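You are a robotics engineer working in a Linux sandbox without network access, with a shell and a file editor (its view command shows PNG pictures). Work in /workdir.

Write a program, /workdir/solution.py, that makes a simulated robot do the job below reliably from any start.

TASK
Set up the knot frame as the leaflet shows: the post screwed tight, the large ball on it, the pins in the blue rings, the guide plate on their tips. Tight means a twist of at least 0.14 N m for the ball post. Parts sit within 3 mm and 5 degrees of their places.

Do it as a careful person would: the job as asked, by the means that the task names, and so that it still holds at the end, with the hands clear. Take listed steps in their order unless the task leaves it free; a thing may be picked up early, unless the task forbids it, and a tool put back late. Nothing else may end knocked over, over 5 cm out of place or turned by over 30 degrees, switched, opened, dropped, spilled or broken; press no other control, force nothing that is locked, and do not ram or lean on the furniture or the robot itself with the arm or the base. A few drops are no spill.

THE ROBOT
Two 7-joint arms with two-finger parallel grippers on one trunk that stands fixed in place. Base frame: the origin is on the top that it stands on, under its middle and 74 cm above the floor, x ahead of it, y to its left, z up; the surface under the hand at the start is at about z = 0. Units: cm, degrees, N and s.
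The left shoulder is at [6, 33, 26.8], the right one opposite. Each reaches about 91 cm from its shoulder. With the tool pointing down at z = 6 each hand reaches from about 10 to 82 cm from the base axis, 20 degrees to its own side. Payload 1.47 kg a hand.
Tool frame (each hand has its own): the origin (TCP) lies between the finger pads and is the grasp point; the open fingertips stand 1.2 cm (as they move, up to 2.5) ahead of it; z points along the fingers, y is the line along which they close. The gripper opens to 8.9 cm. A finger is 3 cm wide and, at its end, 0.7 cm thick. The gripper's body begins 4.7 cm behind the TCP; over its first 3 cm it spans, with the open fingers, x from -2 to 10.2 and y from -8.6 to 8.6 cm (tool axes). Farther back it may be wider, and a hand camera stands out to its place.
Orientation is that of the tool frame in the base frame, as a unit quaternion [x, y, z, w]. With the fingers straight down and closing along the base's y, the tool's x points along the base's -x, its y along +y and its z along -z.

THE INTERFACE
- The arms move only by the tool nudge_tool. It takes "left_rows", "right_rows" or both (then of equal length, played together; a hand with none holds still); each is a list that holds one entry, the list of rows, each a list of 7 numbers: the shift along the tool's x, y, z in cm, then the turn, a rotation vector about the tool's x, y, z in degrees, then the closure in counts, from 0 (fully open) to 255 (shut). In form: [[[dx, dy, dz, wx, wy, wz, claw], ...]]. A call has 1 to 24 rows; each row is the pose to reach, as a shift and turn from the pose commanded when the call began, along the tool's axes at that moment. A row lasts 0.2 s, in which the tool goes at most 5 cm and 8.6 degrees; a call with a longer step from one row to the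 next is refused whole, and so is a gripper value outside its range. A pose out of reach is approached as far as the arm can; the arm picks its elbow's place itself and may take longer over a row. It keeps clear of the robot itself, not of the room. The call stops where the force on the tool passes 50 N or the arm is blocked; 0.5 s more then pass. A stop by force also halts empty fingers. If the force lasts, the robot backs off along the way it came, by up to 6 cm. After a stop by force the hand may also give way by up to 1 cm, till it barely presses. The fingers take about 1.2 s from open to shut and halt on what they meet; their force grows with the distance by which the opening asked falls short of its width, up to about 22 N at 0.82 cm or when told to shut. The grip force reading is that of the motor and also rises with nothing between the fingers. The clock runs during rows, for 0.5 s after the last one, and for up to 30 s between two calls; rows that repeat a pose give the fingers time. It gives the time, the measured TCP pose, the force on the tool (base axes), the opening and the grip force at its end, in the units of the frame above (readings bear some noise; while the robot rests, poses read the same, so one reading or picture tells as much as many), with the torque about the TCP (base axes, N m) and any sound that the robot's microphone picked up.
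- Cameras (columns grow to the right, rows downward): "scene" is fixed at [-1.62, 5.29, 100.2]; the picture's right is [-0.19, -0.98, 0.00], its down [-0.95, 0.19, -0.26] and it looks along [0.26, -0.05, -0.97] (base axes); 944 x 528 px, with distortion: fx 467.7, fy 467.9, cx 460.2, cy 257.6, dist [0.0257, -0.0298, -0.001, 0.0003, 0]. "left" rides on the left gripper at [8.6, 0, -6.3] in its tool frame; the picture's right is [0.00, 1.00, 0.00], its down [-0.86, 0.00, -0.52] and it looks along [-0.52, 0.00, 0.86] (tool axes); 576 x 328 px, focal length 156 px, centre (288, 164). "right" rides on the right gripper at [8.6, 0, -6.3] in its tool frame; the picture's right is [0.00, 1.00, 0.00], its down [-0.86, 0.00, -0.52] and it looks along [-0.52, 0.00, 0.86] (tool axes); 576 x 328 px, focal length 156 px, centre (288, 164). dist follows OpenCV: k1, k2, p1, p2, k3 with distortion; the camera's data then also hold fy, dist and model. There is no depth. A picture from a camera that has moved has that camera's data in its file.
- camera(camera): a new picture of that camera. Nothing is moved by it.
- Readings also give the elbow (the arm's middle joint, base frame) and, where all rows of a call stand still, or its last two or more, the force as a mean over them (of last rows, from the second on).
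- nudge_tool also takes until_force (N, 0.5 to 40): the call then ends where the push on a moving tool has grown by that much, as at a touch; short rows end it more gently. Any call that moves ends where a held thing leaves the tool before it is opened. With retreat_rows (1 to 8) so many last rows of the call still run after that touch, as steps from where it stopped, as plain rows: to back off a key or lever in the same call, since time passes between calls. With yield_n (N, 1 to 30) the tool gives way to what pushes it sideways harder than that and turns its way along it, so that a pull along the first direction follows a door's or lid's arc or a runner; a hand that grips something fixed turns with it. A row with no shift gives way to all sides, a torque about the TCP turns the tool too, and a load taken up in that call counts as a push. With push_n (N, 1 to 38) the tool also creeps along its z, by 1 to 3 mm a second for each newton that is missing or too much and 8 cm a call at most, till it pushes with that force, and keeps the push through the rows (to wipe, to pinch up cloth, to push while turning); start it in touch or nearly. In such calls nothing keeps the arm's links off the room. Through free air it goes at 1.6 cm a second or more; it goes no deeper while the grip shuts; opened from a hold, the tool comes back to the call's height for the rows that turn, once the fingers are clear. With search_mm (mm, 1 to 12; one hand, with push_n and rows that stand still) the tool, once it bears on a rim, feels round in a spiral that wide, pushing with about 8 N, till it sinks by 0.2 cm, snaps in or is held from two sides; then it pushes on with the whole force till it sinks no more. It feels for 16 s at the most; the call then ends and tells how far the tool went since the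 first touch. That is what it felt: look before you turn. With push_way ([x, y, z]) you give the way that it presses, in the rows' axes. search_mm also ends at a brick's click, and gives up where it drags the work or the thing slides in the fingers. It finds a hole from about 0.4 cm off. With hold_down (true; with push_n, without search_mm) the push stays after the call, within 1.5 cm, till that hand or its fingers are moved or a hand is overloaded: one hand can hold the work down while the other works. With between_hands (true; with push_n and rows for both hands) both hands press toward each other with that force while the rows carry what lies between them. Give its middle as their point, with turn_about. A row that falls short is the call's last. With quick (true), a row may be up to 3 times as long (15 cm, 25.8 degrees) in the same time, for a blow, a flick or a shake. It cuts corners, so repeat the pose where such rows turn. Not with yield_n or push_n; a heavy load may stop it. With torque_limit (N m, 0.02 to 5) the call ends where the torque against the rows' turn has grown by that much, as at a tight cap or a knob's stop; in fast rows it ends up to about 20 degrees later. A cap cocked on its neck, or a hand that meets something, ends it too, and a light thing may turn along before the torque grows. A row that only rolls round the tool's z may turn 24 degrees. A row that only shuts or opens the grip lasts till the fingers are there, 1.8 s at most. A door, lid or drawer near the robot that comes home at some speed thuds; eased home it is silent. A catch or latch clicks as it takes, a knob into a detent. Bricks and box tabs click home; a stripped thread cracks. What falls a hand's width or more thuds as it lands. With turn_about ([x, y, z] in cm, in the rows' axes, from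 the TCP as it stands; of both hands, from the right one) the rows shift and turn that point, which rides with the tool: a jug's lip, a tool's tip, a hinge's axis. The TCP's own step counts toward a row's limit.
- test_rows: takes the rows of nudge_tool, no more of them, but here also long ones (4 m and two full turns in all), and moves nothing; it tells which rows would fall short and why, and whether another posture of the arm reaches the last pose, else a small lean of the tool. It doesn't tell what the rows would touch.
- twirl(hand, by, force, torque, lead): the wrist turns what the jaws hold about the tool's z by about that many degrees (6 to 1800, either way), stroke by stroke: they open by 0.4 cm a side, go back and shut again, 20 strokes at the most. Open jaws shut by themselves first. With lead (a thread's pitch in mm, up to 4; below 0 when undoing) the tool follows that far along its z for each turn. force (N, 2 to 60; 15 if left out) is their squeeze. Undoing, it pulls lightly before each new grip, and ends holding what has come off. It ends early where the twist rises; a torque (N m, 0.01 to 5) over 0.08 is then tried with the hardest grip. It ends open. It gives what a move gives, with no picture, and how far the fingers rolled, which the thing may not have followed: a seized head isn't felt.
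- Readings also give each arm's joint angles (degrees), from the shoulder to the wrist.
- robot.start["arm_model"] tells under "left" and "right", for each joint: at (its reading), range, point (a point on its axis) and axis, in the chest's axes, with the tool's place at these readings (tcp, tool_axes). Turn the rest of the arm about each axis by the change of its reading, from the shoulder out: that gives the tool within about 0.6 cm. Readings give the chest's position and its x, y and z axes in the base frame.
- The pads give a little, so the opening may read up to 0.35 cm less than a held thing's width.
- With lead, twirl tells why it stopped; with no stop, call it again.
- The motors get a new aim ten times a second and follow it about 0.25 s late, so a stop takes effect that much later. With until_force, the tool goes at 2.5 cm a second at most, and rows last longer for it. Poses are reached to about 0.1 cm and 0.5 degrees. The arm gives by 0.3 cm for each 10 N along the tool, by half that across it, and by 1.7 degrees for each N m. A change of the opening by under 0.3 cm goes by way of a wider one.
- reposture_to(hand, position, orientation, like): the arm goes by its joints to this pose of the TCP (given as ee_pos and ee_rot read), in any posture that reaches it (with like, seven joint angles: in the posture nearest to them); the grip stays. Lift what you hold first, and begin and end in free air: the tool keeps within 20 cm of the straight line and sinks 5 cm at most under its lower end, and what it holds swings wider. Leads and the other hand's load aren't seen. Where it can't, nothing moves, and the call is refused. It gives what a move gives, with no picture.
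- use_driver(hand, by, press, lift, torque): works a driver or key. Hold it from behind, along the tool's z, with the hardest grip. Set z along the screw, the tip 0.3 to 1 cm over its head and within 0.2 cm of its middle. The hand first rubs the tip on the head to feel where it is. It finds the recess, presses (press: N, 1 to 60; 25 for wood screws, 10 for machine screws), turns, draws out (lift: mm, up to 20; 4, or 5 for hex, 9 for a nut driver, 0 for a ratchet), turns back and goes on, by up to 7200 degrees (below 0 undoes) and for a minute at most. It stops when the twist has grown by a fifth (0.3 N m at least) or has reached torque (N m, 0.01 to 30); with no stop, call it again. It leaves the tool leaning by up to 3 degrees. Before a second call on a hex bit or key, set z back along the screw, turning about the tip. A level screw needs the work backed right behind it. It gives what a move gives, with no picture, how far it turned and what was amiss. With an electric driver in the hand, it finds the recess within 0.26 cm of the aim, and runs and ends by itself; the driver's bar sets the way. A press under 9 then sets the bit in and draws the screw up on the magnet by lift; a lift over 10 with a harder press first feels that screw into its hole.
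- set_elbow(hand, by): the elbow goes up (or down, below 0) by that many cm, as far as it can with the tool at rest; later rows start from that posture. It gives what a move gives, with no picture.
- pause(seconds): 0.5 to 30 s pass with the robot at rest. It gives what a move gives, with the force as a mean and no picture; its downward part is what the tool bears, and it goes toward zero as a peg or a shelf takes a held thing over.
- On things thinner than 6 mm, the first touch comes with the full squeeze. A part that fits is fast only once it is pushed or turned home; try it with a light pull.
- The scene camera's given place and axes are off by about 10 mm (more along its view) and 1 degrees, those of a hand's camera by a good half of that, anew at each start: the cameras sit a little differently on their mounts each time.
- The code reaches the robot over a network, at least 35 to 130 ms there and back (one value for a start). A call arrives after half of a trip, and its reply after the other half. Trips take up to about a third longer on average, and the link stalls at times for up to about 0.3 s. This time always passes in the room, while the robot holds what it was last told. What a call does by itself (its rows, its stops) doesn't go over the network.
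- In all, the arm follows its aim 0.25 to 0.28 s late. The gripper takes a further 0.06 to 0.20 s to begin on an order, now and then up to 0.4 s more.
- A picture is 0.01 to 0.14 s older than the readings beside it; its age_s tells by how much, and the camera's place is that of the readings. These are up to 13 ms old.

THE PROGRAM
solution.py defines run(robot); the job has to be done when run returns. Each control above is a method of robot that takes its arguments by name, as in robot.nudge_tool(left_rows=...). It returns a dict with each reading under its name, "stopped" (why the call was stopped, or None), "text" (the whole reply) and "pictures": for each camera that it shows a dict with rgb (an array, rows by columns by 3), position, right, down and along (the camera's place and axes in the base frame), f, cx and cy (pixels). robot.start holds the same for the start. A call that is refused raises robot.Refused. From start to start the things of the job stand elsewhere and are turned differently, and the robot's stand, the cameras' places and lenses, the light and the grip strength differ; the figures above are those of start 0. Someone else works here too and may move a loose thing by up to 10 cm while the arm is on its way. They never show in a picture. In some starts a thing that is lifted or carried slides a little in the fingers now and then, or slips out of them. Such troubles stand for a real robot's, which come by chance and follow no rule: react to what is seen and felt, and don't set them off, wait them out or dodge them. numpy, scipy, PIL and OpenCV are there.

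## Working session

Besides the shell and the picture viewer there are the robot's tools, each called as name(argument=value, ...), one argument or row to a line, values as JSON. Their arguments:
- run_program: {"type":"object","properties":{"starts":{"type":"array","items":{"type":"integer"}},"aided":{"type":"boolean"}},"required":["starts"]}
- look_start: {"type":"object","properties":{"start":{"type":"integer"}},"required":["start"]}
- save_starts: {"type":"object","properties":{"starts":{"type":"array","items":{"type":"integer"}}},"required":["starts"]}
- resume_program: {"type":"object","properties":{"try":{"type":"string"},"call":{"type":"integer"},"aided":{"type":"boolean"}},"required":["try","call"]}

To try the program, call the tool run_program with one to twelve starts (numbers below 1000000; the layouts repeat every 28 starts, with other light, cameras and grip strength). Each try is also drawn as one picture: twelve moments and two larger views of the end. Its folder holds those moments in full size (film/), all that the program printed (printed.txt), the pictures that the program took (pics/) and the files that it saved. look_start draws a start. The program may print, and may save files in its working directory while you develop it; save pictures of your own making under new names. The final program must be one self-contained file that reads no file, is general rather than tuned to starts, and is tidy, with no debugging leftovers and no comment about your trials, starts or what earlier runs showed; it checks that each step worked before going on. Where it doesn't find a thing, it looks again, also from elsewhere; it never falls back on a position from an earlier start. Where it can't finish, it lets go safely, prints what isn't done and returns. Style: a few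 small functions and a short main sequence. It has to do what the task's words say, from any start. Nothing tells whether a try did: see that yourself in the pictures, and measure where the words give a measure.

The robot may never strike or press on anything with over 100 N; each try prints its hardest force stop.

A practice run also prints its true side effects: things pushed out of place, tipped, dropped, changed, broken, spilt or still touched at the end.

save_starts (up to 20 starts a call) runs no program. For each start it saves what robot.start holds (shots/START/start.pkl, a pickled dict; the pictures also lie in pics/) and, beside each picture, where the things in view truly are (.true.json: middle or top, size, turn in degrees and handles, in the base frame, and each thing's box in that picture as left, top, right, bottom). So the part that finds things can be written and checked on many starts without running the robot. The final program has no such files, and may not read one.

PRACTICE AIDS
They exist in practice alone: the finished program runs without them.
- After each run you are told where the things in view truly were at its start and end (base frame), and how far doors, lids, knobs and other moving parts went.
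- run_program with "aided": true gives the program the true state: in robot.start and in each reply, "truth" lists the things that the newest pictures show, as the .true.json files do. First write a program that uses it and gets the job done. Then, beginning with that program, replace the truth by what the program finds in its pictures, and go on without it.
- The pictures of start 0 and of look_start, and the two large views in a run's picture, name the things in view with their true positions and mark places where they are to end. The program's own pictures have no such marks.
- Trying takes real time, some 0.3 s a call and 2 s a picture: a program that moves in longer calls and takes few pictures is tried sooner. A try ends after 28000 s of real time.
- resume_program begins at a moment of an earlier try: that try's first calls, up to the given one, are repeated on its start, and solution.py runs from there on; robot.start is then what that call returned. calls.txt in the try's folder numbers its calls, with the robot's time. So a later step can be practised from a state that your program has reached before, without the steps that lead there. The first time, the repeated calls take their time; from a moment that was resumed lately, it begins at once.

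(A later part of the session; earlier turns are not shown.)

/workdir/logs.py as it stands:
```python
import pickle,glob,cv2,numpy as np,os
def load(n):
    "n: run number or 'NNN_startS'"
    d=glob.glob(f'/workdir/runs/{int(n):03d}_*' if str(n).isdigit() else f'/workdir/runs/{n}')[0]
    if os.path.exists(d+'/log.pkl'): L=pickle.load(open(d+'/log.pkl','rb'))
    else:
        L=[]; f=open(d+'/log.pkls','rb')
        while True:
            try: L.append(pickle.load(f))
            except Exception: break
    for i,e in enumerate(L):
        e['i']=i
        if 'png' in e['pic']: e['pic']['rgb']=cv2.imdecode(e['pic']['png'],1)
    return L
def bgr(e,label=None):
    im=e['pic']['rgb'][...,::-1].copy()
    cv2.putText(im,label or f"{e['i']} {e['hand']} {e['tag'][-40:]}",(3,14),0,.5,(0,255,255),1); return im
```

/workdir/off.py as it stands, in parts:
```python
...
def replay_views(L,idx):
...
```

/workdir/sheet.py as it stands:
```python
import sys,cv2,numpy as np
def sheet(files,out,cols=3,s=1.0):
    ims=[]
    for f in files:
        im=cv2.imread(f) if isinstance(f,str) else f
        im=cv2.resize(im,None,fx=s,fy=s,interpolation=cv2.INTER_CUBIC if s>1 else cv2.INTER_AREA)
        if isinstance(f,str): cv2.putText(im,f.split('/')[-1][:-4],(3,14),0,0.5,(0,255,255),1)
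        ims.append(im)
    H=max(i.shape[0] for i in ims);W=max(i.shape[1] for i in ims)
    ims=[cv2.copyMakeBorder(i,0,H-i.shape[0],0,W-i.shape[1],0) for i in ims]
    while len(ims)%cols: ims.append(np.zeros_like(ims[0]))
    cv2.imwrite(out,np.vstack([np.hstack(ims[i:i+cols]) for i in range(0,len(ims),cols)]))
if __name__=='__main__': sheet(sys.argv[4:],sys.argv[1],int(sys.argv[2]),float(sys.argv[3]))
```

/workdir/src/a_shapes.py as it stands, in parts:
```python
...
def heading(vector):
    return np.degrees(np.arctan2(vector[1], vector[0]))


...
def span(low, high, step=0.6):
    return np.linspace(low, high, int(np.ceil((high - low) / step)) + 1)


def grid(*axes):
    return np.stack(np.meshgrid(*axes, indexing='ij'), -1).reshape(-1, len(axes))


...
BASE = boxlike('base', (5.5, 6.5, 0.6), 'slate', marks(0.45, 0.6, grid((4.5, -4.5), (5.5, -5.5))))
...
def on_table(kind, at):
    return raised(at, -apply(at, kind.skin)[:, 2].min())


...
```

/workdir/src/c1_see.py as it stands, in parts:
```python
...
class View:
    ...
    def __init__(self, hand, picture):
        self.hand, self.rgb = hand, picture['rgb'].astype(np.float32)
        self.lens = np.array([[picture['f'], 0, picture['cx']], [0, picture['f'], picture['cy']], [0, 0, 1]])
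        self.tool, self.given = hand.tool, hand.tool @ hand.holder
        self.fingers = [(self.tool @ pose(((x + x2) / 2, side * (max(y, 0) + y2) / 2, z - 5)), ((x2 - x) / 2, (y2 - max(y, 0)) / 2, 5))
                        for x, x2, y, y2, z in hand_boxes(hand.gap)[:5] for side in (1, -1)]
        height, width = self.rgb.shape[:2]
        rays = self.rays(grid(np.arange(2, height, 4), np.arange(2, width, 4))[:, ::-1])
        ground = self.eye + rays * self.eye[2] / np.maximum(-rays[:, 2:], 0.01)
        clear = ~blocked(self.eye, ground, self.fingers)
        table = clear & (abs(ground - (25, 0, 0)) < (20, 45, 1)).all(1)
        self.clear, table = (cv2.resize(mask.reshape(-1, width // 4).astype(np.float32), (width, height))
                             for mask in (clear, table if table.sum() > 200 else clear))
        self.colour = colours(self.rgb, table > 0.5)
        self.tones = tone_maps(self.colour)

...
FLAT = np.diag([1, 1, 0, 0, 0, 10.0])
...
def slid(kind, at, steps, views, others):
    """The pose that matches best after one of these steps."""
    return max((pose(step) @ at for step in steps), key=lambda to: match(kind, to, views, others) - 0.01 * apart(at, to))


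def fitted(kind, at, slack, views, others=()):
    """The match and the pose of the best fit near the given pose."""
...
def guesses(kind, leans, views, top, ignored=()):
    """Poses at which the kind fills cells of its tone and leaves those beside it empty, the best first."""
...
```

```bash
cd /workdir && cat src/a_shapes.py src/c2_hand.py
```

```text
"""Sets up the monkey fist frame: block, ball post, large ball, four pins, guide plate.

Lengths are in cm, angles in degrees. A pose is a 4 x 4 matrix in the robot's base frame.
A part's own frame has its origin in the part's middle, with z up as the part is built in.
"""
from contextlib import suppress
from dataclasses import dataclass
from itertools import islice, pairwise, product

import cv2
import numpy as np
from scipy.ndimage import binary_erosion, binary_opening
from scipy.spatial import cKDTree
from scipy.spatial.transform import Rotation


class Trouble(Exception):
    """A step did not go as it should."""


# ---------------------------------------------------------------- geometry

X, Y, Z = np.eye(3)


def pose(place=(0, 0, 0), turn=(0, 0, 0)):
    out = np.eye(4)
    out[:3, :3] = cv2.Rodrigues(np.radians(np.array(turn, float)))[0]
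    out[:3, 3] = place
    return out


def upright(place, yaw=0.0):
    return pose(place, (0, 0, yaw))


def raised(at, height):
    return pose((0, 0, height)) @ at


def backed(tool, distance):
    return tool @ pose((0, 0, -distance))


def shifted(at, change):
    """The pose after a shift and a turn about its own origin, both along the base's axes."""
    out = pose(turn=change[3:]) @ at
    out[:3, 3] = at[:3, 3] + change[:3]
    return out


def tool_at(place, yaw, pitch=0.0):
    """Fingers down, the camera looking toward yaw; a positive pitch makes it look more steeply."""
    return upright(place, yaw) @ pose(turn=(0, 180 + pitch, 0))


def frame(y, z, place):
    out = pose(place)
    out[:3, :3] = np.c_[np.cross(y, z), y, z]
    return out


def yaw_and_lean(tool):
    plumb = pose(turn=-unit(np.cross(-Z, tool[:3, 2])) * tilt(-tool[:3, 2])) @ tool
    return heading(-plumb[:3, 0]), turn_of(inverse(plumb) @ tool)[:2]


def inverse(at):
    return np.linalg.inv(at)


def apply(at, points):
    return points @ at[:3, :3].T + at[:3, 3]


def length(vectors):
    return np.linalg.norm(vectors, axis=-1)


def unit(vectors):
    return vectors / np.maximum(length(vectors), 1e-9)[..., None]


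def turn_of(at):
    return Rotation.from_matrix(at[:3, :3]).as_rotvec(degrees=True)


def heading(vector):
    return np.degrees(np.arctan2(vector[1], vector[0]))


def tilt(axis):
    return np.degrees(np.arccos(np.clip(axis[2], -1, 1)))


def apart(a, b):
    return length(a[:3, 3] - b[:3, 3])


def close(a, b, distance, angle):
    return apart(a, b) < distance and length(turn_of(inverse(a) @ b)) < angle


def span(low, high, step=0.6):
    return np.linspace(low, high, int(np.ceil((high - low) / step)) + 1)


def grid(*axes):
    return np.stack(np.meshgrid(*axes, indexing='ij'), -1).reshape(-1, len(axes))


# ---------------------------------------------------------------- shapes as points and as edges

def circle(radius, z=0.0, count=24):
    a = np.linspace(0, 2 * np.pi, count, endpoint=False)
    return np.c_[radius * np.cos(a), radius * np.sin(a), np.full(count, z)]


def box(x, y, z):
    points = grid(span(-x, x), span(-y, y), span(-z, z))
    return points[np.isclose(abs(points), (x, y, z)).any(1)]


def tube(radius, low, high, count=24):
    return np.vstack([circle(radius, z, count) for z in span(low, high)])


def sphere(radius):
    return np.vstack([circle(radius * np.sin(a), radius * np.cos(a)) for a in span(0, np.pi, 0.2)])


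def edges(points, along, first, second):
    """Samples of an edge: their place, its direction, and the normals of the two faces that meet there."""
    return np.stack(np.broadcast_arrays(points, along, first, second), 1)


def line(start, end, first, second, step=0.45):
    count = int(np.ceil(length(end - start) / step))
    return edges(start + np.outer((np.arange(count) + 0.5) / count, end - start), unit(end - start), first, second)


def box_edges(*half):
    out = []
    for axis, a, b in product(range(3), (1, -1), (1, -1)):
        along, first, second = np.roll(np.eye(3), -axis, 0) * [[1], [a], [b]]
        middle = (first + second) * half
        out.append(line(middle - along * half, middle + along * half, first, second))
    return np.vstack(out)


def rim(radius, z, count=20):
    """Where the end face of a rod meets its side."""
    out = circle(1, count=count)
    return edges(circle(radius, z, count), np.cross(Z, out), np.sign(z) * Z, out)


def marks(radius, z, places=((0, 0),), count=12):
    """Circles on a flat face: holes, printed rings, screw heads."""
    along, normal = np.cross(Z, circle(1, count=count)), np.sign(z) * Z
    return np.vstack([edges(circle(radius, z, count) + (x, y, 0), along, normal, normal) for x, y in places])


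def flanks(*profile):
    """Both sides of a rod, as seen from its x axis; the profile lists radius and z."""
    return np.vstack([line(r * side + z * Z, r2 * side + z2 * Z, X + side / 99, side / 99 - X, 0.35)
                      for (r, z), (r2, z2) in pairwise(profile) for side in (Y, -Y)])


def horizon(radius):
    """The outline of a ball, as seen from its x axis."""
    out = np.roll(circle(1, count=36), 1, 1)
    return edges(radius * out, np.cross(X, out), X + out / 99, out / 99 - X)


# ---------------------------------------------------------------- the kit

@dataclass(eq=False)
class Kind:
    name: str
    form: str                       # box, rod or ball
    half: tuple                     # half its size along x, y and z
    tone: str
    skin: np.ndarray                # points on its surface
    edges: np.ndarray

    @property
    def width(self):
        return 2 * self.half[0]


@dataclass(eq=False)
class Thing:
    kind: Kind
    at: np.ndarray = None           # where it was seen last
    lost: bool = True

    @property
    def skin(self):
        return apply(self.at, self.kind.skin)


def boxlike(name, half, tone, *circles):
    return Kind(name, 'box', half, tone, box(*half), np.vstack([box_edges(*half), *circles]))


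def both_faces(radius, z, places=((0, 0),), count=12):
    return np.vstack([marks(radius, z, places, count), marks(radius, -z, places, count)])


CORNERS = [(2, 2), (-2, 2), (-2, -2), (2, -2)]
RINGS = [*CORNERS, (2, 0), (0, 2), (-2, 0), (0, -2)]
SLOTS = (-6, -2, 2, 6)
BASE_TOP, BLOCK_TOP, STUD_TOP, PIN_FLOOR = 1.2, 3.7, 5.0, 0.4

NEST = (3.3, 3.3, 1.0)              # half the size of the ridges round the block, from the base's middle
BASE = boxlike('base', (5.5, 6.5, 0.6), 'slate', marks(0.45, 0.6, grid((4.5, -4.5), (5.5, -5.5))))
BASE.skin = np.vstack([BASE.skin, tube(0.3, 0.6, 4.4, 6), box_edges(3.1, 3.1, 1.0)[:, 0].clip((-4, -4, 1.0))])
RACK = boxlike('pin rack', (9.0, 1.8, 1.1), 'wood')
BLOCK = boxlike('pin block', (2.8, 2.8, 1.25), 'painted wood', both_faces(0.42, 1.25, RINGS), marks(0.75, 1.25, RINGS))
PLATE = boxlike('guide plate', (2.7, 2.7, 0.5), 'green', both_faces(0.34, 0.5, CORNERS), both_faces(1.2, 0.5, count=24))
POST = Kind('ball post', 'rod', (1.1, 1.1, 1.6), 'brass', tube(1.1, -1.6, 1.6),
            np.vstack([flanks((1.1, -1.6), (1.1, 1.6)), rim(1.1, 1.6), rim(1.1, -1.6), marks(0.4, -1.6)]))
PIN = Kind('pin', 'rod', (0.4, 0.4, 5.75), 'change', tube(0.4, -5.75, 5.75, 8),
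           np.vstack([flanks((0.4, -5.75), (0.4, 4.25)), flanks((0.3, 4.25), (0.3, 5.35), (0.1, 5.75)),
                      rim(0.4, -5.75), rim(0.1, 5.75, 6)]))
BALL = Kind('large ball', 'ball', (1.9, 1.9, 1.9), 'brown', sphere(1.9), horizon(1.92))
LEAFLET = Kind('leaflet', 'box', (14.85, 21, 0.05), 'paper', grid(span(-14.85, 14.85, 1), span(-21, 21, 1), [0]),
               box_edges(14.85, 21, 0.05)[::3])


def standing(kind, on, x=0.0, y=0.0, z=0.0):
    """The pose of a part whose foot is at x and y of another part, at the height z over the table."""
    return upright(on[:3, 3] * (1, 1, 0), heading(on[:3, 0])) @ pose((x, y, z + kind.half[2]))


def wobbles(slot):
    """A pin's poses in a hole of the rack, which lets it lean to any side."""
    return [slot @ pose(-4.85 * Z, 6 * axis) @ pose(4.85 * Z) for axis in circle(1, count=16)]


def on_table(kind, at):
    return raised(at, -apply(at, kind.skin)[:, 2].min())


# ---------------------------------------------------------------- the robot's own shape

MAST_PLATE = pose((-3.2, 0, 10.45)), (9.9, 2.9, 1.45)       # its pose and half its size


def robot_body():
    """Points on the mast and on the feet of both arms."""
    pole = tube(2.0, 11.8, 45, 12)
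    pole[:, 0] -= 1 + 0.1 * (pole[:, 2] - 11.8)
    foot = np.vstack([tube(6.4, 0, 1, 48), tube(4.8, 1, 16, 36)])
    return np.vstack([tube(5.1, 0, 9, 48), apply(MAST_PLATE[0], box(*MAST_PLATE[1])), pole, foot + (6, 33, 0), foot + (6, -33, 0)])


def fingertips(gap):
    """How far the fingertips stand ahead of the tool's origin at this opening."""
    return np.sqrt(5.5 ** 2 - (gap / 2 - 0.95) ** 2) - 3.03


def hand_boxes(gap):
    """The hand as boxes (x from, x to, |y| from, |y| to, front z), each reaching back along the tool."""
    tip, pad = fingertips(gap), gap / 2
    return np.array([(-1.55, 1.55, pad, pad + 0.8, tip), (-1.55, 1.55, pad, pad + 1.6, tip - 1.1),
                     (-1.5, 1.5, pad + 0.5, pad + 3.0, tip - 3.7), (-1.0, 1.0, pad + 0.5, min(pad + 5.3, 9.1), tip - 5.2),
                     (-3.1, 3.1, -9, 5.7, -4.4), (-4.3, 4.3, -9, 5.9, -9.5), (-6.1, 0, -9, 3.0, -7.5),
                     (7.4, 11.6, -9, 1.8, -5.8), (0, 7.4, -9, 1.8, -9.4), (-6.2, 6.2, -9, 6.2, -15.5)])


def lowest(tool, boxes):
    """The height of the lowest corner of some of the hand's boxes."""
    x, x2, _, y, z = boxes.T
    return tool[2, 3] + (np.minimum(x * tool[2, 0], x2 * tool[2, 0]) - y * abs(tool[2, 1]) + z * tool[2, 2]).min()


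def clearance(tool, gap, obstacles, far=3.0):
    """The least distance from the hand to the obstacles, up to far."""
    local = apply(inverse(tool), obstacles)
    local = local[(local[:, 2] < 2.5 + far) & (abs(local[:, 0] - 2.7) < 9 + far) & (abs(local[:, 1]) < 9.1 + far)]
    x, y, z = local[:, :1], abs(local[:, 1:2]), local[:, 2:]
    b = hand_boxes(gap).T
    outside = np.stack([np.maximum(b[0] - x, x - b[1]), np.maximum(b[2] - y, y - b[3]), z - b[4]])
    distance = np.sqrt((np.maximum(outside, 0) ** 2).sum(0)) + np.minimum(outside.max(0), 0)
    return distance.min(initial=far)


# ---------------------------------------------------------------- the hands

OPEN = 8.87


class Hand:
    def __init__(self, robot, name):
        self.robot, self.name, self.side = robot, name, 1 if name == 'left' else -1
        self.shoulder = np.array([6.0, 33.0 * self.side, 26.8])
        self.reply, self.claw, self.parked = robot.start, 0, False
        self.aim = self.tool            # the pose last commanded
        self.held = self.grip = None    # the thing in the fingers, and its pose in the tool's frame
        picture = robot.start['pictures'][name]
        self.holder = inverse(self.tool) @ frame(picture['down'], picture['along'], picture['position'])
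        self.mount = np.zeros(6)        # how the camera sits off its given place: shift and turn

    @property
    def tool(self):
        out = pose(self.reply[self.name + '_ee_pos'])
        out[:3, :3] = Rotation.from_quat(self.reply[self.name + '_ee_rot']).as_matrix()
        return out

    @property
    def gap(self):
        return self.reply[self.name + '_finger_gap']

    @property
    def joints(self):
        return self.reply[self.name + '_joint angles']

    def look(self):
        return View(self, self.robot.camera(camera=self.name)['pictures'][self.name])

    def mirrored(self, x, y, z, yaw):
        return tool_at((x, y * self.side, z), yaw * self.side)

    def roll(self, tool):
        """The wrist's roll from the direction of the shoulder; its joint ends near 0 and 360."""
        return (yaw_and_lean(tool)[0] - heading(tool[:3, 3] - self.shoulder)) % 360

    def path(self, stops, start=None, step=4.0):
        """Poses along straight lines through the stops; the wrist turns the way its joint allows."""
        def coordinates(tool, near):
            roll = self.roll(tool)
            if near is not None and not 25 < roll < 335 and not 60 < near < 300:
                roll += 360 * round((near - roll) / 360)
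            return np.r_[tool[:3, 3], roll + heading(tool[:3, 3] - self.shoulder), yaw_and_lean(tool)[1]], roll

        by_joint = 180 + self.side * self.joints[6]
        here, roll = coordinates(self.aim, by_joint) if start is None else coordinates(start, None)
        poses = []
        for stop in stops:
            there, roll = coordinates(stop, roll)
            change = there - here
            count = int(np.ceil(max(length(change[:3]) / step, abs(change[3:]).sum() / 7.5, 1)))
            for c in here + np.outer(np.minimum(np.arange(1, count + 2) / count, 1), change):
                poses.append(tool_at(c[:3], c[3]) @ pose(turn=(c[4], c[5], 0)))
            here = there
        return poses

    def rows(self, poses):
        """The poses as steps from the commanded pose, with turns that grow without a jump."""
        rows, turn = [], np.zeros(3)
        for relative in inverse(self.aim) @ np.array(poses):
            new = turn_of(relative)
            turn = min(new, new - 360 * unit(new), key=lambda t: length(t - turn)) if length(new) > 1 else new
            rows.append([*map(float, relative[:3, 3]), *map(float, turn), self.claw])
        return {self.name + '_rows': [rows]}

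    def reaches(self, stops):
        if not stops:
            return False
        poses = self.path(stops)
        some = [poses[i] for i in np.unique(np.linspace(0, len(poses) - 1, 24).round().astype(int))]
        try:
            return 'every row is in reach' in self.robot.test_rows(**self.rows(some))['text']
        except self.robot.Refused:
            return False

    def play(self, poses, **options):
        """Runs the poses and keeps track of what is held; tells whether something stopped the hand."""
        self.parked = False
        for first in range(0, len(poses), 22):
            some = poses[first:first + 22]
            self.reply = self.robot.nudge_tool(**self.rows(some + some[-1:] * 2), **options)
            self.follow(some[-1])
            self.check_hold()
            if 'blocked' in str(self.reply['stopped']) or not (self.reply['stopped'] or close(self.tool, some[-1], 1.5, 6)):
                raise Trouble(f'the {self.name} hand does not get where it should')
            if self.reply['stopped']:
                return True
        return False

    def follow(self, goal):
        """Keeps track of the commanded pose, which the arm misses by a little each time."""
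        error = inverse(goal) @ self.tool
        arrived = not self.reply['stopped'] and close(self.tool, goal, 0.4, 2)
        self.aim = goal @ pose(0.3 * error[:3, 3], 0.3 * turn_of(error)) if arrived else self.tool

    def check_hold(self):
        thing = self.held
        if thing:
            thing.at = self.tool @ self.grip
            if abs(self.gap - thing.kind.width + 0.1) > 0.35 or 'left the tool' in str(self.reply['stopped']):
                self.held, thing.lost = None, True
                raise Trouble(f'the {thing.kind.name} is not in the fingers')

    def move(self, *stops):
        if self.play(self.path(stops, step=2.5 if self.held else 4)):
            raise Trouble(f'the {self.name} hand has met something')

    def feel(self, *stops, force=4.0, step=1.0):
        """Goes slowly through the stops; tells whether it touched something on the way."""
        return self.play(self.path(stops, step=step), until_force=force)

    def open_to(self, gap):
        claw = int(np.clip(round((OPEN - gap) / 0.0351), 0, 255)) if gap else 255
        if claw != self.claw:
            self.claw, self.held = claw, None
            self.play([self.aim])

    def unwind(self, goal):
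        """Goes to the goal by the joints, into the posture with the elbow up and the wrist untwisted."""
        place, turn = goal[:3, 3].tolist(), Rotation.from_matrix(goal[:3, :3]).as_quat().tolist()
        self.reply = self.robot.reposture_to(hand=self.name, position=place, orientation=turn, like=[0, 0, 0, 100, 0, 80, 0])
        self.follow(goal)

    def twirl(self):
        """Screws in what is between the fingers; tells whether it has come tight."""
        self.reply, self.claw = self.robot.twirl(hand=self.name, by=1800, force=15, torque=0.2, lead=1.25), None
        self.aim = self.tool
        return 'torque' in str(self.reply['stopped'])

    def grasp(self, thing):
        self.open_to(0)
        self.held, self.grip = thing, inverse(self.tool) @ thing.at
        self.grip[:3, 3] -= self.grip[1, 3] * Y
        self.grip[:3, :3] = squared(self.grip, thing.kind)[:3, :3]
        self.check_hold()
```

```bash
cd /workdir && cat src/d_plan.py; cat build.sh; cat scen/again.py; cat src/z_debug.py
```

```text
# ---------------------------------------------------------------- planning

def squared(grip, kind):
    """A part's pose in the tool's frame after the pads have turned it parallel to themselves."""
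    if kind.form == 'box':
        normal = max(np.vstack([grip[:3, :2].T, -grip[:3, :2].T]), key=lambda axis: axis[1])
    else:
        normal = unit(Y - grip[:3, 2] * grip[1, 2]) if kind.form == 'rod' else Y
    return pose(turn=np.degrees(np.cross(normal, Y))) @ grip


def closings(kind, at):
    """The directions along which the fingers can close on a part."""
    if kind.form == 'box':
        return [side * axis for axis in at[:3, :2].T if abs(axis[2]) < 0.6 for side in (1, -1)]
    if kind is BALL or abs(at[2, 2]) > 0.996:
        return circle(1)
    return [side * unit(np.cross(Z, at[:3, 2])) for side in (1, -1)]


def grasps(thing):
    """Tool poses that take the thing between the pads, from above or leaning, each with a cost."""
    kind, at, boxes = thing.kind, thing.at, hand_boxes(thing.kind.width)[:1]
    floor = max(0, thing.skin[:, 2].min()) + min(0.65, 0.3 * min(kind.half)) + 0.3 * (kind is BLOCK)
    if kind is not PIN:
        holds = [(0, 0, 0.9)] + [(0.5, 0, 0)] * int(at[2, 2] < 0.9)
    else:
        holds = [(0, 3.4, 0.9)] if at[2, 2] > 0.7 else [(abs(along) / 3, along, 1.1) for along in span(-4.8, 4.8, 1.2)]
    for closing, pitch, (cost, along, depth) in product(closings(kind, at), range(-45, 46, 15), holds):
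        tool = frame(closing, unit(closing * closing[2] - Z), apply(at, along * Z)) @ pose((0, 0, 0), (0, pitch, 0))
        tool = backed(tool, fingertips(kind.width) - depth)
        askew = (kind is PIN) * tilt([0, 0, abs(tool[:3, 2 if at[2, 2] > 0.7 else 0] @ at[:3, 2])])
        if askew < (1 if stands(thing) else 20):
            yield cost + askew / 5, raised(tool, max(0, floor - lowest(tool, boxes)))


def awkwardness(hand, tool):
    """How poorly a pose suits this arm; infinite if it is not worth trying."""
    wrist = backed(tool, 25)[:3, 3]
    reach, other = length((wrist - hand.shoulder)[:2]), length((wrist - hand.shoulder * (1, -1, 1))[:2])
    roll, lean = abs(hand.roll(tool) - 180), tilt(-tool[:3, 2])
    if roll > 150 or lean > 62 or not 17 < reach < 72 or other < 16:
        return np.inf
    mast = length(np.linspace(hand.shoulder, wrist, 20)[:, :2]).min()
    near = max(0, 27 - reach) / 3 + max(0, 27 - other) / 1.5 + max(0, 11 - mast) / 1.5
    return lean / 15 + (roll / 150) ** 4 + max(0, reach - 45) / 15 + near


def reluctance(hand, tool, tried):
    """What speaks against this hand at this pose, earlier attempts like it included."""
    repeats = sum(1 + 2 * (abs(at - tool).max() < 0.4) for other, at in tried if other is hand and apart(at, tool) < 2)
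    return awkwardness(hand, tool) + hand.parked + repeats


def crowding(tool, gap, obstacles):
    """How near a pose comes to other things; infinite if it touches them or the table."""
    boxes = hand_boxes(gap)
    tips, body = lowest(tool, boxes[:1]), lowest(tool, boxes[2:])
    room = clearance(tool, gap, obstacles[obstacles[:, 2] > tips - 0.02])
    return np.inf if room < 0.05 or tips < 0.03 or body < 1 else 2.5 / (room + 0.1)


def nearby(points, at, radius=28):
    return points[length(points[:, :2] - at[:2, 3]) < radius]


def spun(kind, at):
    """The poses that count as the same for this part."""
    return [at @ upright((0, 0, 0), yaw) for yaw in range(0, 360, 90 if kind.form == 'box' else 15)]


def endings(hand, kind, grip, goals, obstacles):
    """The three goals that suit this grip best, each with a cost."""
    ranked = sorted(((awkwardness(hand, goal @ inverse(grip)), goal) for goal in goals), key=lambda r: r[0])
    best = []
    for cost, goal in ranked:
        if cost == np.inf or (len(best) == 3 and cost + 0.4 > best[-1][0]):
            break
        cost += max(crowding(raised(goal, height) @ inverse(grip), kind.width + 1.0, obstacles) for height in (0, 2, 4)) / 2
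        best = sorted([*best, (cost, goal)], key=lambda b: b[0])[:3]
    return [b for b in best if b[0] < np.inf]


def transfers(hands, thing, goals, obstacles, tried):
    """Ways to bring the thing to one of the goals, the best first: hand, grasp, opening, goal."""
    kind, here, there = thing.kind, nearby(obstacles, thing.at), nearby(obstacles, goals[0], 34)
    picks = []
    for cost, grasp in grasps(thing):
        crowd, gap = min((crowding(grasp, kind.width + extra, here) + 1 / extra, kind.width + extra) for extra in (0.7, 1.3, 2.6))
        lean = np.degrees(np.arccos(np.clip(-(np.array(goals) @ inverse(thing.at) @ grasp)[:, 2, 2].min(), -1, 1)))
        picks += [(cost + crowd + reluctance(hand, grasp, tried), lean, hand, grasp, gap) for hand in hands]
    picks = sorted((p for p in picks if p[0] < np.inf and p[1] < 62), key=lambda p: p[0] + p[1] / 15)[:30]
    ways = [(cost + more + abs(hand.roll(grasp) - hand.roll(goal @ inverse(thing.at) @ grasp)) / 400, hand, grasp, gap, goal)
            for cost, _, hand, grasp, gap in picks for more, goal in endings(hand, kind, inverse(grasp) @ thing.at, goals, there)]
    return [way[1:] for way in sorted(ways, key=lambda w: w[0])]


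def contacts(thing):
    """Where the shut fingertips can move a thing, with x the way: behind it, or on top of a lying rod, to drag it along."""
    kind, at, skin = thing.kind, thing.at, thing.skin
    lying = kind.form == 'rod' and bool(abs(at[2, 2]) < 0.7)
    ahead = heading(at[:3, 2 * lying])
    for turn in range(0, 360, 180 if lying and kind is PIN else 30):
        way = upright((*at[:2, 3], max(0, skin[:, 2].min()) + 0.25), ahead + turn)
        yield way @ pose((apply(inverse(way), skin)[:, 0].min() - 2.4) * X)
    for along, turn in product((-0.7, 0, 0.7) * lying, (-20, 0, 20, 160, 180, 200)):
        yield upright(apply(at, along * kind.half[2] * Z) + (kind.half[0] - 0.2) * Z, ahead + turn)


def shoves(hands, thing, obstacles, tried):
    """Ways to slide a thing into free room, the best first: hand, start, end."""
    skin, here, ways = thing.skin, nearby(obstacles, thing.at), []
    walls = cKDTree(here[here[:, 2] > max(0, skin[:, 2].min()) + 0.2])
    for contact, distance in product(contacts(thing), (4, 8)):
        way = contact[:3, 0]
        rooms = [walls.query(skin[::3] + way * d)[0] for d in span(0, distance, 1)]
        cost = 10 * max(np.mean(room < 0.2) for room in rooms) - min(np.percentile(rooms[-1], 75), 4)
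        for side, turn, pitch in product((0, 0.6, -0.6), range(0, 360, 90), (0, 25, -25)):
            tool = backed(contact @ tool_at((0, side * (2 if turn % 180 else 1), 0), turn, pitch), fingertips(0))
            start = raised(tool, contact[2, 3] - lowest(tool, hand_boxes(0)[:1]))
            poses = [pose(way * d) @ start for d in span(0, distance + 0.8, 1.5)]
            more = abs(side) + max(crowding(tool, 0, here) for tool in poses) / 4
            ways += [(cost + more + reluctance(hand, start, tried), hand, start, poses[-1]) for hand in hands]
    return [way[1:] for way in sorted(ways, key=lambda w: w[0]) if way[0] < np.inf]


def routes(hand, start, goal, obstacles, held=None):
    """The stops of free ways to the goal, for the hand and what it holds, the lowest first."""
    tree = cKDTree(obstacles)
    load = apply(inverse(start), held.skin[::3]) if held else np.array([(0, 0, 4.5)])

    def room(tool):
        return clearance(tool, held.kind.width if held else hand.gap, obstacles)

    def cruises(tool):
        points = apply(tool, load)
        return min(room(tool), tree.query(points, distance_upper_bound=3)[0].min(), points[:, 2].min() - 2) > 1.8

    def ascent(tool, height):
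        margin = min(1.0, 0.6 * room(tool), room(tool) - 0.1)
        for back in (backed(tool, distance) for distance in (0, 5, 10)):
            stops = [back, raised(back, max(0, height - back[2, 3]))]
            if cruises(stops[1]) and all(room(t) >= margin for t in hand.path(stops, tool, 1.5)):
                return stops

    for height in np.arange(min(start[2, 3], goal[2, 3]), 42, 2.5):
        up = ascent(start, height)
        down = up and ascent(goal, height)
        if down:
            middle = down[1].copy()
            middle[:2, 3] = 27, (start[1, 3] + goal[1, 3]) / 2
            for across in ([down[1]], [middle, down[1]]):
                if all(map(cruises, hand.path(across, up[1], 1.5))):
                    yield [b for a, b in pairwise([start, *up, *across, down[0], goal]) if not np.allclose(a, b)] or [goal]


def route(*task):
    return next(routes(*task), None)
#!/bin/sh
# build.sh final | dev [scenario file]
cd /workdir
cat src/a_shapes.py src/c1_see.py src/c2_hand.py src/d_plan.py src/e_bench.py src/f_job.py > solution.py
[ "$1" = dev ] && cat src/z_debug.py $2 >> solution.py
python3 -c "import solution"
def scenario(robot):
    robot.start['pictures']={n:robot.camera(camera=n)['pictures'][n] for n in('left','right')}
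    f=globals().pop('scenario'); PLAIN(robot)


# ---- development only
import pickle, sys, time, traceback
NAMES={BLOCK:'pin block',POST:'ball post',BALL:'large core ball',PLATE:'guide plate',PIN:'frame pin'}
class D: truth=[]; seen=[]; bench=None; log=None; T0=time.time(); n=0; hook=None; base=None
def say(*a):
    t=max(h.reply['t'] for h in D.bench.hands); print(f'[{t:.0f} v{D.n}]',*a)
def r2(v): return ' '.join(f'{x:.2f}' for x in v)
def true_of(thing):
    if thing.kind in(BASE,RACK):
        if D.base is None: return None
        return dict(centre=D.base+((-12.03,6.95,.6) if thing.kind is BASE else (-8.5,-9.1,1.1)),yaw=0 if thing.kind is BASE else -28,tilt=0)
    c=[t for t in D.seen if t['name']==NAMES.get(thing.kind)]
    return min(c,key=lambda t:length(t['centre']-thing.at[:3,3])) if c and thing.at is not None else None
def err(thing):
    t=true_of(thing)
    if t is None: return ''
    s='err '+r2(thing.at[:3,3]-t['centre'])
    if thing.kind.form=='box' and t['tilt']<5: s+=f" yaw {(heading(thing.at[:3,0])-t['yaw']+45)%90-45:.1f}"
    if thing.kind is not BALL and (t['tilt']>1 or tilt(thing.at[:3,2])>1): s+=f" tilt {tilt(thing.at[:3,2]):.1f}/{t['tilt']}"
    if thing.kind.form=='rod' and t['tilt']>10: s+=f" head {heading(thing.at[:3,2]):.0f}/{t['yaw']}"
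    return s
def _wrap():
    G=globals()
    def wrap(owner,name):
        def deco(f):
            old=G[name] if owner is None else getattr(owner,name)
            new=lambda *a,**k:f(old,*a,**k)
            G.__setitem__(name,new) if owner is None else setattr(owner,name,new)
        return deco
    @wrap(Bench,'__init__')
    def _(old,s,robot): old(s,robot); D.bench=s; D.log=open('log.pkls','wb')
    @wrap(Hand,'look')
    def _(old,s):
        r=s.robot.camera(camera=s.name); pic=r['pictures'][s.name]; v=View(s,pic)
        D.truth=r.get('truth',[]); names={t['name'] for t in D.truth}
        D.seen=[t for t in D.seen if t['name'] not in names or (t['name']=='frame pin' and D.n-t['n']<3)]+[dict(t,n=D.n) for t in D.truth]
        for t in D.truth:
            if t['name']=='small core ball' and D.base is None: D.base=np.array(t['centre'])*(1,1,0)
        p={k:x for k,x in pic.items() if k!='rgb'}; p['png']=cv2.imencode('.png',pic['rgb'])[1]; b=D.bench
        pickle.dump(dict(tag=' '.join(f.name for f in traceback.extract_stack()[-7:-2] if f.name[0] not in '_<'),hand=s.name,pic=p,truth=D.truth,tool=s.tool,gap=s.gap,t=s.reply['t'],joints=s.joints,holder=s.holder,mount=s.mount,
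            belief=[(t.kind.name,t.at,t.lost) for t in(*b.fixtures,*b.parts)],clutter=b.clutter.astype(np.float16) if b.album and not hasattr(D,"cl") and not setattr(D,"cl",1) else None),D.log); D.log.flush(); D.n+=1
        return v
    @wrap(Hand,'play')
    def _(old,s,poses,**o):
        try: r=old(s,poses,**o)
        except Trouble: say('    lost at',r2(s.tool[:3,3]),'aim',r2(poses[-1][:3,3]),'gap',s.gap,str(s.reply['stopped'])[14:100]); raise
        if r: say('    stop',r2(s.tool[:3,3]),'aim',r2(poses[-1][:3,3]),'F',s.reply[s.name+'_ft_force'],'gap',s.gap,'' if 'as was asked' in str(s.reply['stopped']) else (s.reply['stopped'] or 'SHORT '+s.name+' J '+str(s.reply[s.name+'_joint angles']))[:140])
        return r
    @wrap(Hand,'reaches')
    def _(old,s,stops):
        r=old(s,stops)
        if not r and stops: y,l=yaw_and_lean(stops[-1]); say('    unreachable',s.name,len(stops),r2(stops[-1][:3,3]),round(y),l.round())
        return r
    @wrap(Hand,'unwind')
    def _(old,s,g):
        J=np.round(s.joints); t=s.tool; old(s,g)
        if abs(J[2])>40 or abs(J[4])>30 or not close(t,g,1,5): say('  UNWIND',s.name,J,np.round(s.joints),close(t,g,1,5))
    @wrap(Hand,'twirl')
    def _(old,s):
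        r=old(s); say('  twirl',r,str(s.reply['stopped'])[:200]); return r
    @wrap(None,'approach')
    def _(old,b,h,t,g,gap):
        y,l=yaw_and_lean(g); say(f"PICK {t.kind.name} at {r2(t.at[:3,3])} {h.name} yaw {y:.0f} lean {l[0]:.0f},{l[1]:.0f} open {gap:.1f} room {clearance(g,gap,b.obstacles(t)):.1f} real {time.time()-D.T0:.0f}")
        old(b,h,t,g,gap)
    @wrap(None,'ease_in')
    def _(old,h,goal,depth):
        y,l=yaw_and_lean(goal@inverse(h.grip)); say(f"  ease to {r2(goal[:3,3])} yaw {y:.0f} lean {l[0]:.0f},{l[1]:.0f}"); r=old(h,goal,depth); say('  ends' if r else '  NOT IN',r2((h.held.at-goal)[:3,3])); return r
    @wrap(None,'fitted')
    def _(old,*a,**k):
        r=old(*a,**k); D.score=r[0]; return r
    @wrap(None,'confirm')
    def _(old,b,t,views,*a):
        at=t.at; r=old(b,t,views,*a)
        if t.kind is PIN and at[2,2]>.999: D.score=match(PIN,at,views,b.known(t))+.15
        if not(r and D.score>(.4 if t.kind is PIN else .65) and apart(at,t.at)<.15) or len(views)>1 and t.kind in(BLOCK,PLATE): say(f'  confirm{len(views)} {t.kind.name} {D.score:.2f} {"moved %.2f"%apart(at,t.at) if r else "LOST"}',err(t))
        return r
    @wrap(None,'look_at_grip')
    def _(old,b,h):
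        at=h.held.at; old(b,h); tr=true_of(h.held)
        if D.score<.5 or apart(at,h.held.at)>.15 or (tr and length(h.held.at[:3,3]-tr['centre'])>.15): say(f'  grip {D.score:.2f} change',r2((h.held.at-at)[:3,3]),err(h.held))
    @wrap(None,'resting')
    def _(old,*a):
        r=old(*a); D.fits.append(round(float(r[0]),2)); return r
    @wrap(None,'locate')
    def _(old,b,t,views,*a,**k):
        D.fits=[]; t0=time.time(); r=old(b,t,views,*a,**k); (r and 'leans' in k) or say(f'  locate {t.kind.name}',r,D.fits,r2(t.at[:3,3]) if r else '',f'tilt {tilt(t.at[:3,2]):.0f}' if r else '',err(t),f'{time.time()-t0:.1f}s'); return r
    @wrap(None,'sightings')
    def _(old,b,t,views,*a):
        D.fits=[]; r=old(b,t,views,*a)
        if not a: say(f'  sighted {t.kind.name}',len(r),*[r2(at[:3,3])+f' t{tilt(at[:3,2]):.0f};' for at in r[:3]])
        return r
    @wrap(None,'climb')
    def _(old,b,h):
        z=h.tool[2,3]; old(b,h)
        if z<28: say('  CLIMBED from',z,'to',r2(h.tool[:3,3]))
    @wrap(None,'right_way_up')
    def _(old,kind,at,views,others,doubt):
        r=old(kind,at,views,others,doubt)
        if kind in(BLOCK,POST):
            s=[np.nansum([topness(kind,a,v,others) for v in views]) for a in(r,r@pose(turn=(0,180,0)))]
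            if (doubt and r is not at) or (s[0]-s[1]<.03 and r[2,2]<.9): say('    signs',r2(s),'FLIP'*bool(doubt and r is not at))
        return r
    @wrap(None,'hold_out')
    def _(old,b,g,t,grips):
        r=old(b,g,t,grips); J=lambda h:[round(j) for j in h.reply[h.name+'_joint angles']]
        say('  held out',g.name,np.r_[yaw_and_lean(g.tool)].round(),'end' if grips is BY_THE_END else 'middle',np.r_[yaw_and_lean(r)].round(),'J7',J(g)[6],J(t)[6]); return r
    @wrap(None,'take_over')
    def _(old,g,t,goal):
        old(g,t,goal); gap=t.gap; t.look(); say('  taken',gap,r2(t.grip[:3,3]),r2(t.grip[:3,2]),err(t.held))
    @wrap(Hand,'open_to')
    def _(old,s,g):
        old(s,g)
        if g==0 and any(f.name=='take_by_the_end' for f in traceback.extract_stack()) and not any(f.name=='grasp' for f in traceback.extract_stack()): say('    pinch',s.gap,r2(s.tool[:3,3]))
    @wrap(None,'shove')
    def _(old,b,t):
        say('SHOVE',t.kind.name,r2(t.at[:3,3])); r=old(b,t); say('  shoved',r); return r
    @wrap(None,'survey')
    def _(old,b):
        old(b); say('SURVEY',*[r2(h.mount)+' |' for h in b.hands])
        print('   ',*[t.kind.name[-5:]+err(t)[3:].replace(' 0.00','').replace('0.','.')+';' for t in b.known(b.leaflet) if t.kind is not PIN])
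    @wrap(None,'run')
    def _(old,robot):
        np.set_printoptions(suppress=True); out=sys.stdout; sys.stdout=open('dbg.txt','w',buffering=1)
        try: G.get('scenario',old)(robot)
        except Exception: traceback.print_exc(file=sys.stdout); raise
        finally: print('real',round(time.time()-D.T0)); sys.stdout=out
PLAIN=run
_wrap()
```

```bash
cd /workdir && cat off.py; cat ed.py; ls runs | tail -20; cat runs/040*/dbg.txt | head -30
```

```text
import numpy as np,cv2,time,types,sys
from logs import load,bgr
from sheet import sheet
np.set_printoptions(suppress=True,precision=2,linewidth=200)
exec(''.join(open(f'src/{f}.py').read() for f in('a_shapes','c1_see','c2_hand','d_plan','e_bench','f_job')))
KINDS={k.name:k for k in(BASE,RACK,LEAFLET,BLOCK,POST,BALL,PLATE,PIN)}
NAMES={BLOCK:'pin block',POST:'ball post',BALL:'large core ball',PLATE:'guide plate',PIN:'frame pin'}
def view(L,i):
    e=L[i]; m=[x['mount'] for x in L if x['hand']==e['hand']][-1]
    class H: tool,gap,holder,mount=e['tool'],e['gap'],e['holder'],m
    v=View(H,e['pic']); v.e=e; return v
def belief(e): return [Thing(KINDS[n],a,l) for n,a,l in e['belief']]
def known(e): return [t for t in belief(e) if not t.lost]
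def draw(v,things,s=3,box=None,others=(),inner=True):
    im=cv2.resize(v.rgb[...,::-1].astype(np.uint8),None,fx=s,fy=s,interpolation=cv2.INTER_CUBIC)
    for t in things:
        p,px,ac,_=v.outline(t.kind,t.at,[o for o in list(things)+list(others) if o is not t],inner)
        for q in px: cv2.circle(im,tuple(np.round(((q+.5)*s-.5)*16).astype(int)),12,(0,255,0),-1,cv2.LINE_AA,4)
    if box:
        c=(v.pixels(things[0].at[:3,3])*s).astype(int); c=np.clip(c,box//2,np.array(im.shape[1::-1])-box//2); im=im[c[1]-box//2:c[1]+box//2,c[0]-box//2:c[0]+box//2]
    cv2.putText(im,str(v.e['i']),(3,14),0,.5,(0,255,255),1)
    return im
class FakeRobot:
    class Refused(Exception): pass
def bench_at(L,i,parked=(False,False)):
    b=Bench.__new__(Bench); T=belief(L[i])
    b.fixtures=b.base,b.rack,b.leaflet=T[:3]; b.parts=T[3:]; b.block,b.post,b.ball,b.plate=T[3:7]; b.pins=T[7:]
    cl=[e['clutter'] for e in L if e.get('clutter') is not None]; b.clutter=cl[0].astype(float) if cl else robot_body(); b.tried=[]; b.surveyed=True; b.tight=False
    b.hands=[]
    for n,p in zip(('left','right'),parked):
        h=Hand.__new__(Hand); h.name=n; h.side=1 if n=='left' else -1; h.shoulder=np.array([6,33.*h.side,26.8]); h.parked=p; h.held=None; b.hands.append(h)
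    return b
def replay_views(L,idx):
    H={n:types.SimpleNamespace(mount=np.zeros(6)) for n in('left','right')}
    class HH:
        def __init__(s,n): s.name=n; s.mount=np.zeros(6)
    H={n:HH(n) for n in('left','right')}; V=[]
    for i in idx:
        e=L[i]; h=H[e['hand']]; h.tool,h.gap,h.holder=e['tool'],e['gap'],e['holder']; v=View(h,e['pic']); v.e=e; V.append(v)
    return V,list(H.values())
def sub(f,*pairs):
    p=f'/workdir/src/{f}.py'; s=open(p).read()
    for a,b in zip(pairs[::2],pairs[1::2]):
        assert s.count(a)==1,(s.count(a),a[:80]); s=s.replace(a,b)
    open(p,'w').write(s)
def func(f,name,new,indent=''):
    "replace a whole def"
    import re
    p=f'/workdir/src/{f}.py'; s=open(p).read()
    m=re.search(rf'^{indent}def {name}\(.*?(?=^\n*(?:{indent}\S|\S)(?<!\n\n\n\n)|\Z)'.replace('.*?','[^\n]*\n(?:(?:'+indent+'    [^\n]*)?\n)*?'),s,re.M); assert m,name
    s=s[:m.start()]+new.strip('\n')+('\n' if new.strip() else '')+s[m.end():]
    open(p,'w').write(re.sub(r'\n{4,}','\n\n\n',s))
035_start211
036_start11
036_start13
036_start19
036_start2
036_start4
036_start6
036_start7
036_start9
037_start19
038_start19
039_start0
039_start10
039_start12
039_start15
039_start18
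039_start21
039_start3
039_start5
040_start0
[303 v10]   locate pin block False [0.43, 0.43, 0.41, 0.16, 0.1, 0.12, -0.07]    1.7s
[303 v10]   locate ball post False [0.45, 0.36, -0.06]    0.8s
[303 v10]   locate large ball False [0.39, 0.39, -0.06]    0.8s
Trouble: the base is nowhere to be seen
[379 v22]   locate ball post False [0.41, 0.33, 0.41, -0.06]    1.1s
Trouble: the base is nowhere to be seen
[424 v28]   UNWIND left [-43. -61.  35. 131.  31. 102. -46.] [ 26. -42.  -1. 134.  -0.  88.  -5.] True
[453 v33]   locate pin block False [0.29, 0.29, 0.3, 0.16, 0.19, 0.19, -0.11, 0.29]   err -0.05 -0.03 0.01 yaw 0.1 tilt 1.4/0 2.2s
[453 v33]   locate ball post False [0.21, 0.21, 0.2, -0.06]    1.0s
[453 v33]   locate large ball False [0.35, 0.23, 0.35, 0.35, -0.05, 0.35]   err -0.02 -0.01 0.00 1.2s
Trouble: the base is nowhere to be seen
[530 v45]   locate ball post False [0.38, 0.27, 0.42, -0.22]    1.2s
[549 v48]   sighted ball post 1 19.19 -5.12 1.10 t90;
[575 v51]   locate ball post True [0.95, 0.5, 0.95, -0.11, 0.95] 19.15 -5.08 1.10 tilt 90 err 0.05 -0.08 0.00 tilt 90.0/89 head 8/95.0 0.4s
[575 v51] SURVEY -0.47 -0.03 0.20 -0.03 -0.41 -0.46 | -0.20 0.62 -1.40 -0.28 0.17 -0.35 |
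    base -1.01 -.95 yaw -.1;  rack .01 -.00 -.00 yaw .1; block -.04 -.06 .03 yaw .2 tilt 1.7/0;  post .05 -.08 tilt 9.0/89 head 8/95.0;  ball -.04 -.03 -.00; plate -.01 -.02 yaw .5;
[575 v51] PICK pin block at 23.26 3.94 2.53 left yaw -180 lean -2,-0 open 8.2 room 0.6 real 261
[596 v56]   ease to 22.26 3.10 2.45 yaw 180 lean 0,-1
[601 v56]     stop 22.31 3.07 7.91 aim 22.30 3.13 3.90 F [-0.6, -0.4, -0.2] gap 5.59 
[607 v56]     stop 22.27 3.06 7.90 aim 22.28 3.15 3.90 F [-0.2, 0.1, 0.5] gap 5.59 
[613 v56]     stop 22.37 3.23 7.90 aim 22.31 3.20 3.90 F [0.2, 0.1, 0.9] gap 5.59 
[619 v56]     stop 22.33 3.12 7.86 aim 22.30 3.19 3.90 F [-0.6, -0.5, 0.4] gap 5.59 
[625 v56]     stop 22.27 3.26 7.90 aim 22.22 3.19 3.90 F [-0.3, 0.2, 0.4] gap 5.59 
[631 v56]     stop 22.24 3.17 7.89 aim 22.22 3.13 3.90 F [0.0, 0.3, 0.5] gap 5.59 
[638 v56]     stop 22.52 3.05 7.87 aim 22.46 3.08 3.90 F [0.0, 0.2, 0.6] gap 5.59 
[644 v56]     stop 22.14 3.08 7.87 aim 22.18 3.12 3.90 F [-0.2, -0.6, 1.0] gap 5.59 
[650 v56]     stop 22.42 3.19 7.89 aim 22.41 3.14 3.90 F [0.0, -0.1, 1.0] gap 5.59 
[656 v56]     stop 22.28 2.97 7.88 aim 22.38 2.96 3.90 F [0.8, 0.3, 0.6] gap 5.59 
[662 v56]     stop 22.51 2.98 7.89 aim 22.43 3.02 3.90 F [-0.1, 0.0, 0.7] gap 5.59 
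[669 v56]     stop 22.37 3.05 7.89 aim 22.40 3.05 3.90 F [0.6, 0.1, 1.0] gap 5.59 
```

```bash
cd /workdir && cat > t60.py <<'E'
from off import *
L=load('040_start0')
print([ (e['i'],e['hand'][0],e['tag'][-25:]) for e in L[:46]][:14])
true=np.array([23.28,4.05,.6])
for idx in (range(0,3),range(0,10),range(10,13),range(10,22),range(22,25),range(22,33),range(33,36),range(33,45)):
    V,H=replay_views(L,idx)
    t=time.time()
    g=guesses(BASE,(0,),V,4)
    fits=[fitted(BASE,on_table(BASE,at),FLAT,V) for at in g]
    print(idx,[ (round(s,2),tuple(np.round(a[:2,3]-true[:2],1))) for s,a in fits])
    s,a=max(fits,key=lambda f:f[0]); 
    for _ in range(2):
        a=slid(BASE,a,grid(span(-3,3,.5),span(-3,3,.5),[0]),V,())
        s,a=fitted(BASE,a,FLAT,V); print('   slid',round(s,2),np.round(a[:2,3]-true[:2],2),round(heading(a[:3,0]),1),round(time.time()-t,1))
E
python3 t60.py 2>&1 | sed 's/np.float64//g; s/np.float32//g'
```

```text
[(0, 'l', 'xt_step take_stock survey'), (1, 'l', 'xt_step take_stock survey'), (2, 'l', 'xt_step take_stock survey'), (3, 'l', 'take_stock survey orbit'), (4, 'l', 'take_stock survey orbit'), (5, 'r', 'xt_step take_stock survey'), (6, 'r', 'xt_step take_stock survey'), (7, 'r', 'xt_step take_stock survey'), (8, 'r', 'take_stock survey orbit'), (9, 'r', 'take_stock survey orbit'), (10, 'r', 'xt_step take_stock survey'), (11, 'r', 'xt_step take_stock survey'), (12, 'r', 'xt_step take_stock survey'), (13, 'r', 'take_stock survey orbit')]
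range(0, 3) [((0.15), ((0.0), (6.0))), ((0.17), ((0.0), (4.8))), ((0.23), ((-23.4), (-5.1))), ((0.22), ((-23.3), (-5.2))), ((0.18), ((-22.7), (-5.0))), ((0.16), ((0.0), (5.4)))]
   slid 0.23 [-23.43  -5.15] 124.6 0.9
   slid 0.23 [-23.46  -5.15] 124.3 1.2
range(0, 10) [((0.07), ((-3.3), (38.6))), ((0.06), ((-3.1), (38.6))), ((0.05), ((-2.3), (36.9))), ((0.15), ((0.5), (40.3))), ((0.13), ((1.4), (38.2))), ((0.09), ((1.4), (37.0)))]
   slid 0.17 [ 0.58 41.99] -179.9 1.5
   slid 0.17 [ 0.58 42.03] -179.7 2.3
range(10, 13) [((0.07), ((0.3), (-2.3))), ((0.11), ((-0.5), (-2.1))), ((0.23), ((-0.7), (-1.6))), ((0.07), ((2.2), (-0.1))), ((0.07), ((2.6), (-0.6))), ((0.02), ((4.6), (-7.8)))]
   slid 0.35 [-0.74 -0.02] 89.7 0.7
   slid 0.35 [-0.74 -0.02] 89.7 1.0
range(10, 22) [((0.07), ((-0.0), (38.8))), ((0.03), ((0.0), (39.1))), ((0.03), ((0.1), (37.7))), ((0.04), ((-1.8), (-5.1))), ((0.04), ((1.3), (34.9))), ((0.03), ((0.4), (-4.0)))]
   slid 0.15 [-2.27 41.35] -0.5 1.8
   slid 0.15 [-2.26 41.29] -0.3 2.8
range(22, 25) [((0.12), ((1.7), (1.8))), ((0.05), ((-0.3), (2.9))), ((0.13), ((-25.0), (-5.0))), ((0.11), ((1.5), (4.4))), ((0.01), ((-22.0), (-3.8))), ((0.13), ((-22.4), (-5.7)))]
   slid 0.19 [-22.52  -5.97] 22.5 0.7
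   slid 0.19 [-22.27  -5.75] 25.3 0.9
range(22, 33) [((0.04), ((-1.5), (-4.2))), ((0.03), ((-20.9), (-4.3))), ((0.03), ((-20.9), (-4.3))), ((0.04), ((0.4), (36.9))), ((0.05), ((0.4), (-4.8))), ((0.04), ((-20.4), (-0.9)))]
   slid 0.16 [ 0.94 -1.07] 88.4 1.9
   slid 0.23 [0.91 0.1 ] 88.7 2.9
range(33, 36) [((0.11), ((-0.7), (-4.7))), ((0.17), ((0.2), (-4.6))), ((0.08), ((0.2), (-3.1))), ((0.07), ((-2.6), (-6.2))), ((0.0), ((4.2), (-4.3))), ((0.02), ((-22.7), (-1.3)))]
   slid 0.53 [ 0.39 -0.71] 179.6 0.7
   slid 0.53 [ 0.39 -0.7 ] 179.7 1.0
range(33, 45) [((0.03), ((-0.2), (34.6))), ((0.03), ((-0.2), (34.6))), ((0.03), ((-1.0), (34.6))), ((0.04), ((0.0), (37.2))), ((0.02), ((1.6), (35.8))), ((0.03), ((1.5), (37.3)))]
   slid 0.1 [ 0.62 41.06] -0.7 1.7
   slid 0.1 [ 0.61 41.3 ] 0.4 2.6
```

```bash
cd /workdir && ls runs/*/log.pkls | wc -l; ls runs/*/log.pkls | sed 's/runs\///; s/\/log.pkls//' | tr '\n' ' '; cat logs.py; df -h /workdir | tail -1
```

```text
105
014_start0 015_start0 016_start0 017_start1 017_start11 017_start4 017_start6 018_start13 018_start5 018_start7 018_start9 019_start10 019_start12 019_start14 019_start17 019_start19 019_start21 019_start22 019_start25 019_start27 019_start8 020_start13 020_start5 020_start7 020_start9 021_start1 024_start1 024_start11 024_start13 024_start6 025_start1 025_start13 026_start1 026_start13 026_start15 026_start16 026_start18 026_start20 026_start26 026_start6 027_start15 028_start1 028_start15 028_start16 028_start2 028_start3 028_start5 028_start8 028_start9 030_start112 030_start113 030_start116 030_start118 030_start123 030_start124 030_start125 030_start128 030_start132 030_start133 030_start138 030_start139 031_start112 032_start140 032_start142 032_start143 032_start147 032_start148 032_start149 032_start150 032_start154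 032_start156 032_start157 032_start163 032_start164 033_start112 034_start170 034_start172 034_start173 034_start175 034_start180 034_start183 034_start185 034_start186 034_start187 034_start190 034_start191 034_start193 036_start11 036_start13 036_start19 036_start2 036_start4 036_start6 036_start7 036_start9 038_start19 039_start0 039_start10 039_start12 039_start15 039_start18 039_start21 039_start3 039_start5 040_start0 import pickle,glob,cv2,numpy as np,os
def load(n):
    "n: run number or 'NNN_startS'"
    d=glob.glob(f'/workdir/runs/{int(n):03d}_*' if str(n).isdigit() else f'/workdir/runs/{n}')[0]
    if os.path.exists(d+'/log.pkl'): L=pickle.load(open(d+'/log.pkl','rb'))
    else:
        L=[]; f=open(d+'/log.pkls','rb')
        while True:
            try: L.append(pickle.load(f))
            except Exception: break
    for i,e in enumerate(L):
        e['i']=i
        if 'png' in e['pic']: e['pic']['rgb']=cv2.imdecode(e['pic']['png'],1)
    return L
def bgr(e,label=None):
    im=e['pic']['rgb'][...,::-1].copy()
    cv2.putText(im,label or f"{e['i']} {e['hand']} {e['tag'][-40:]}",(3,14),0,.5,(0,255,255),1); return im
/dev/vda        252G   11G   71G  13% /
```

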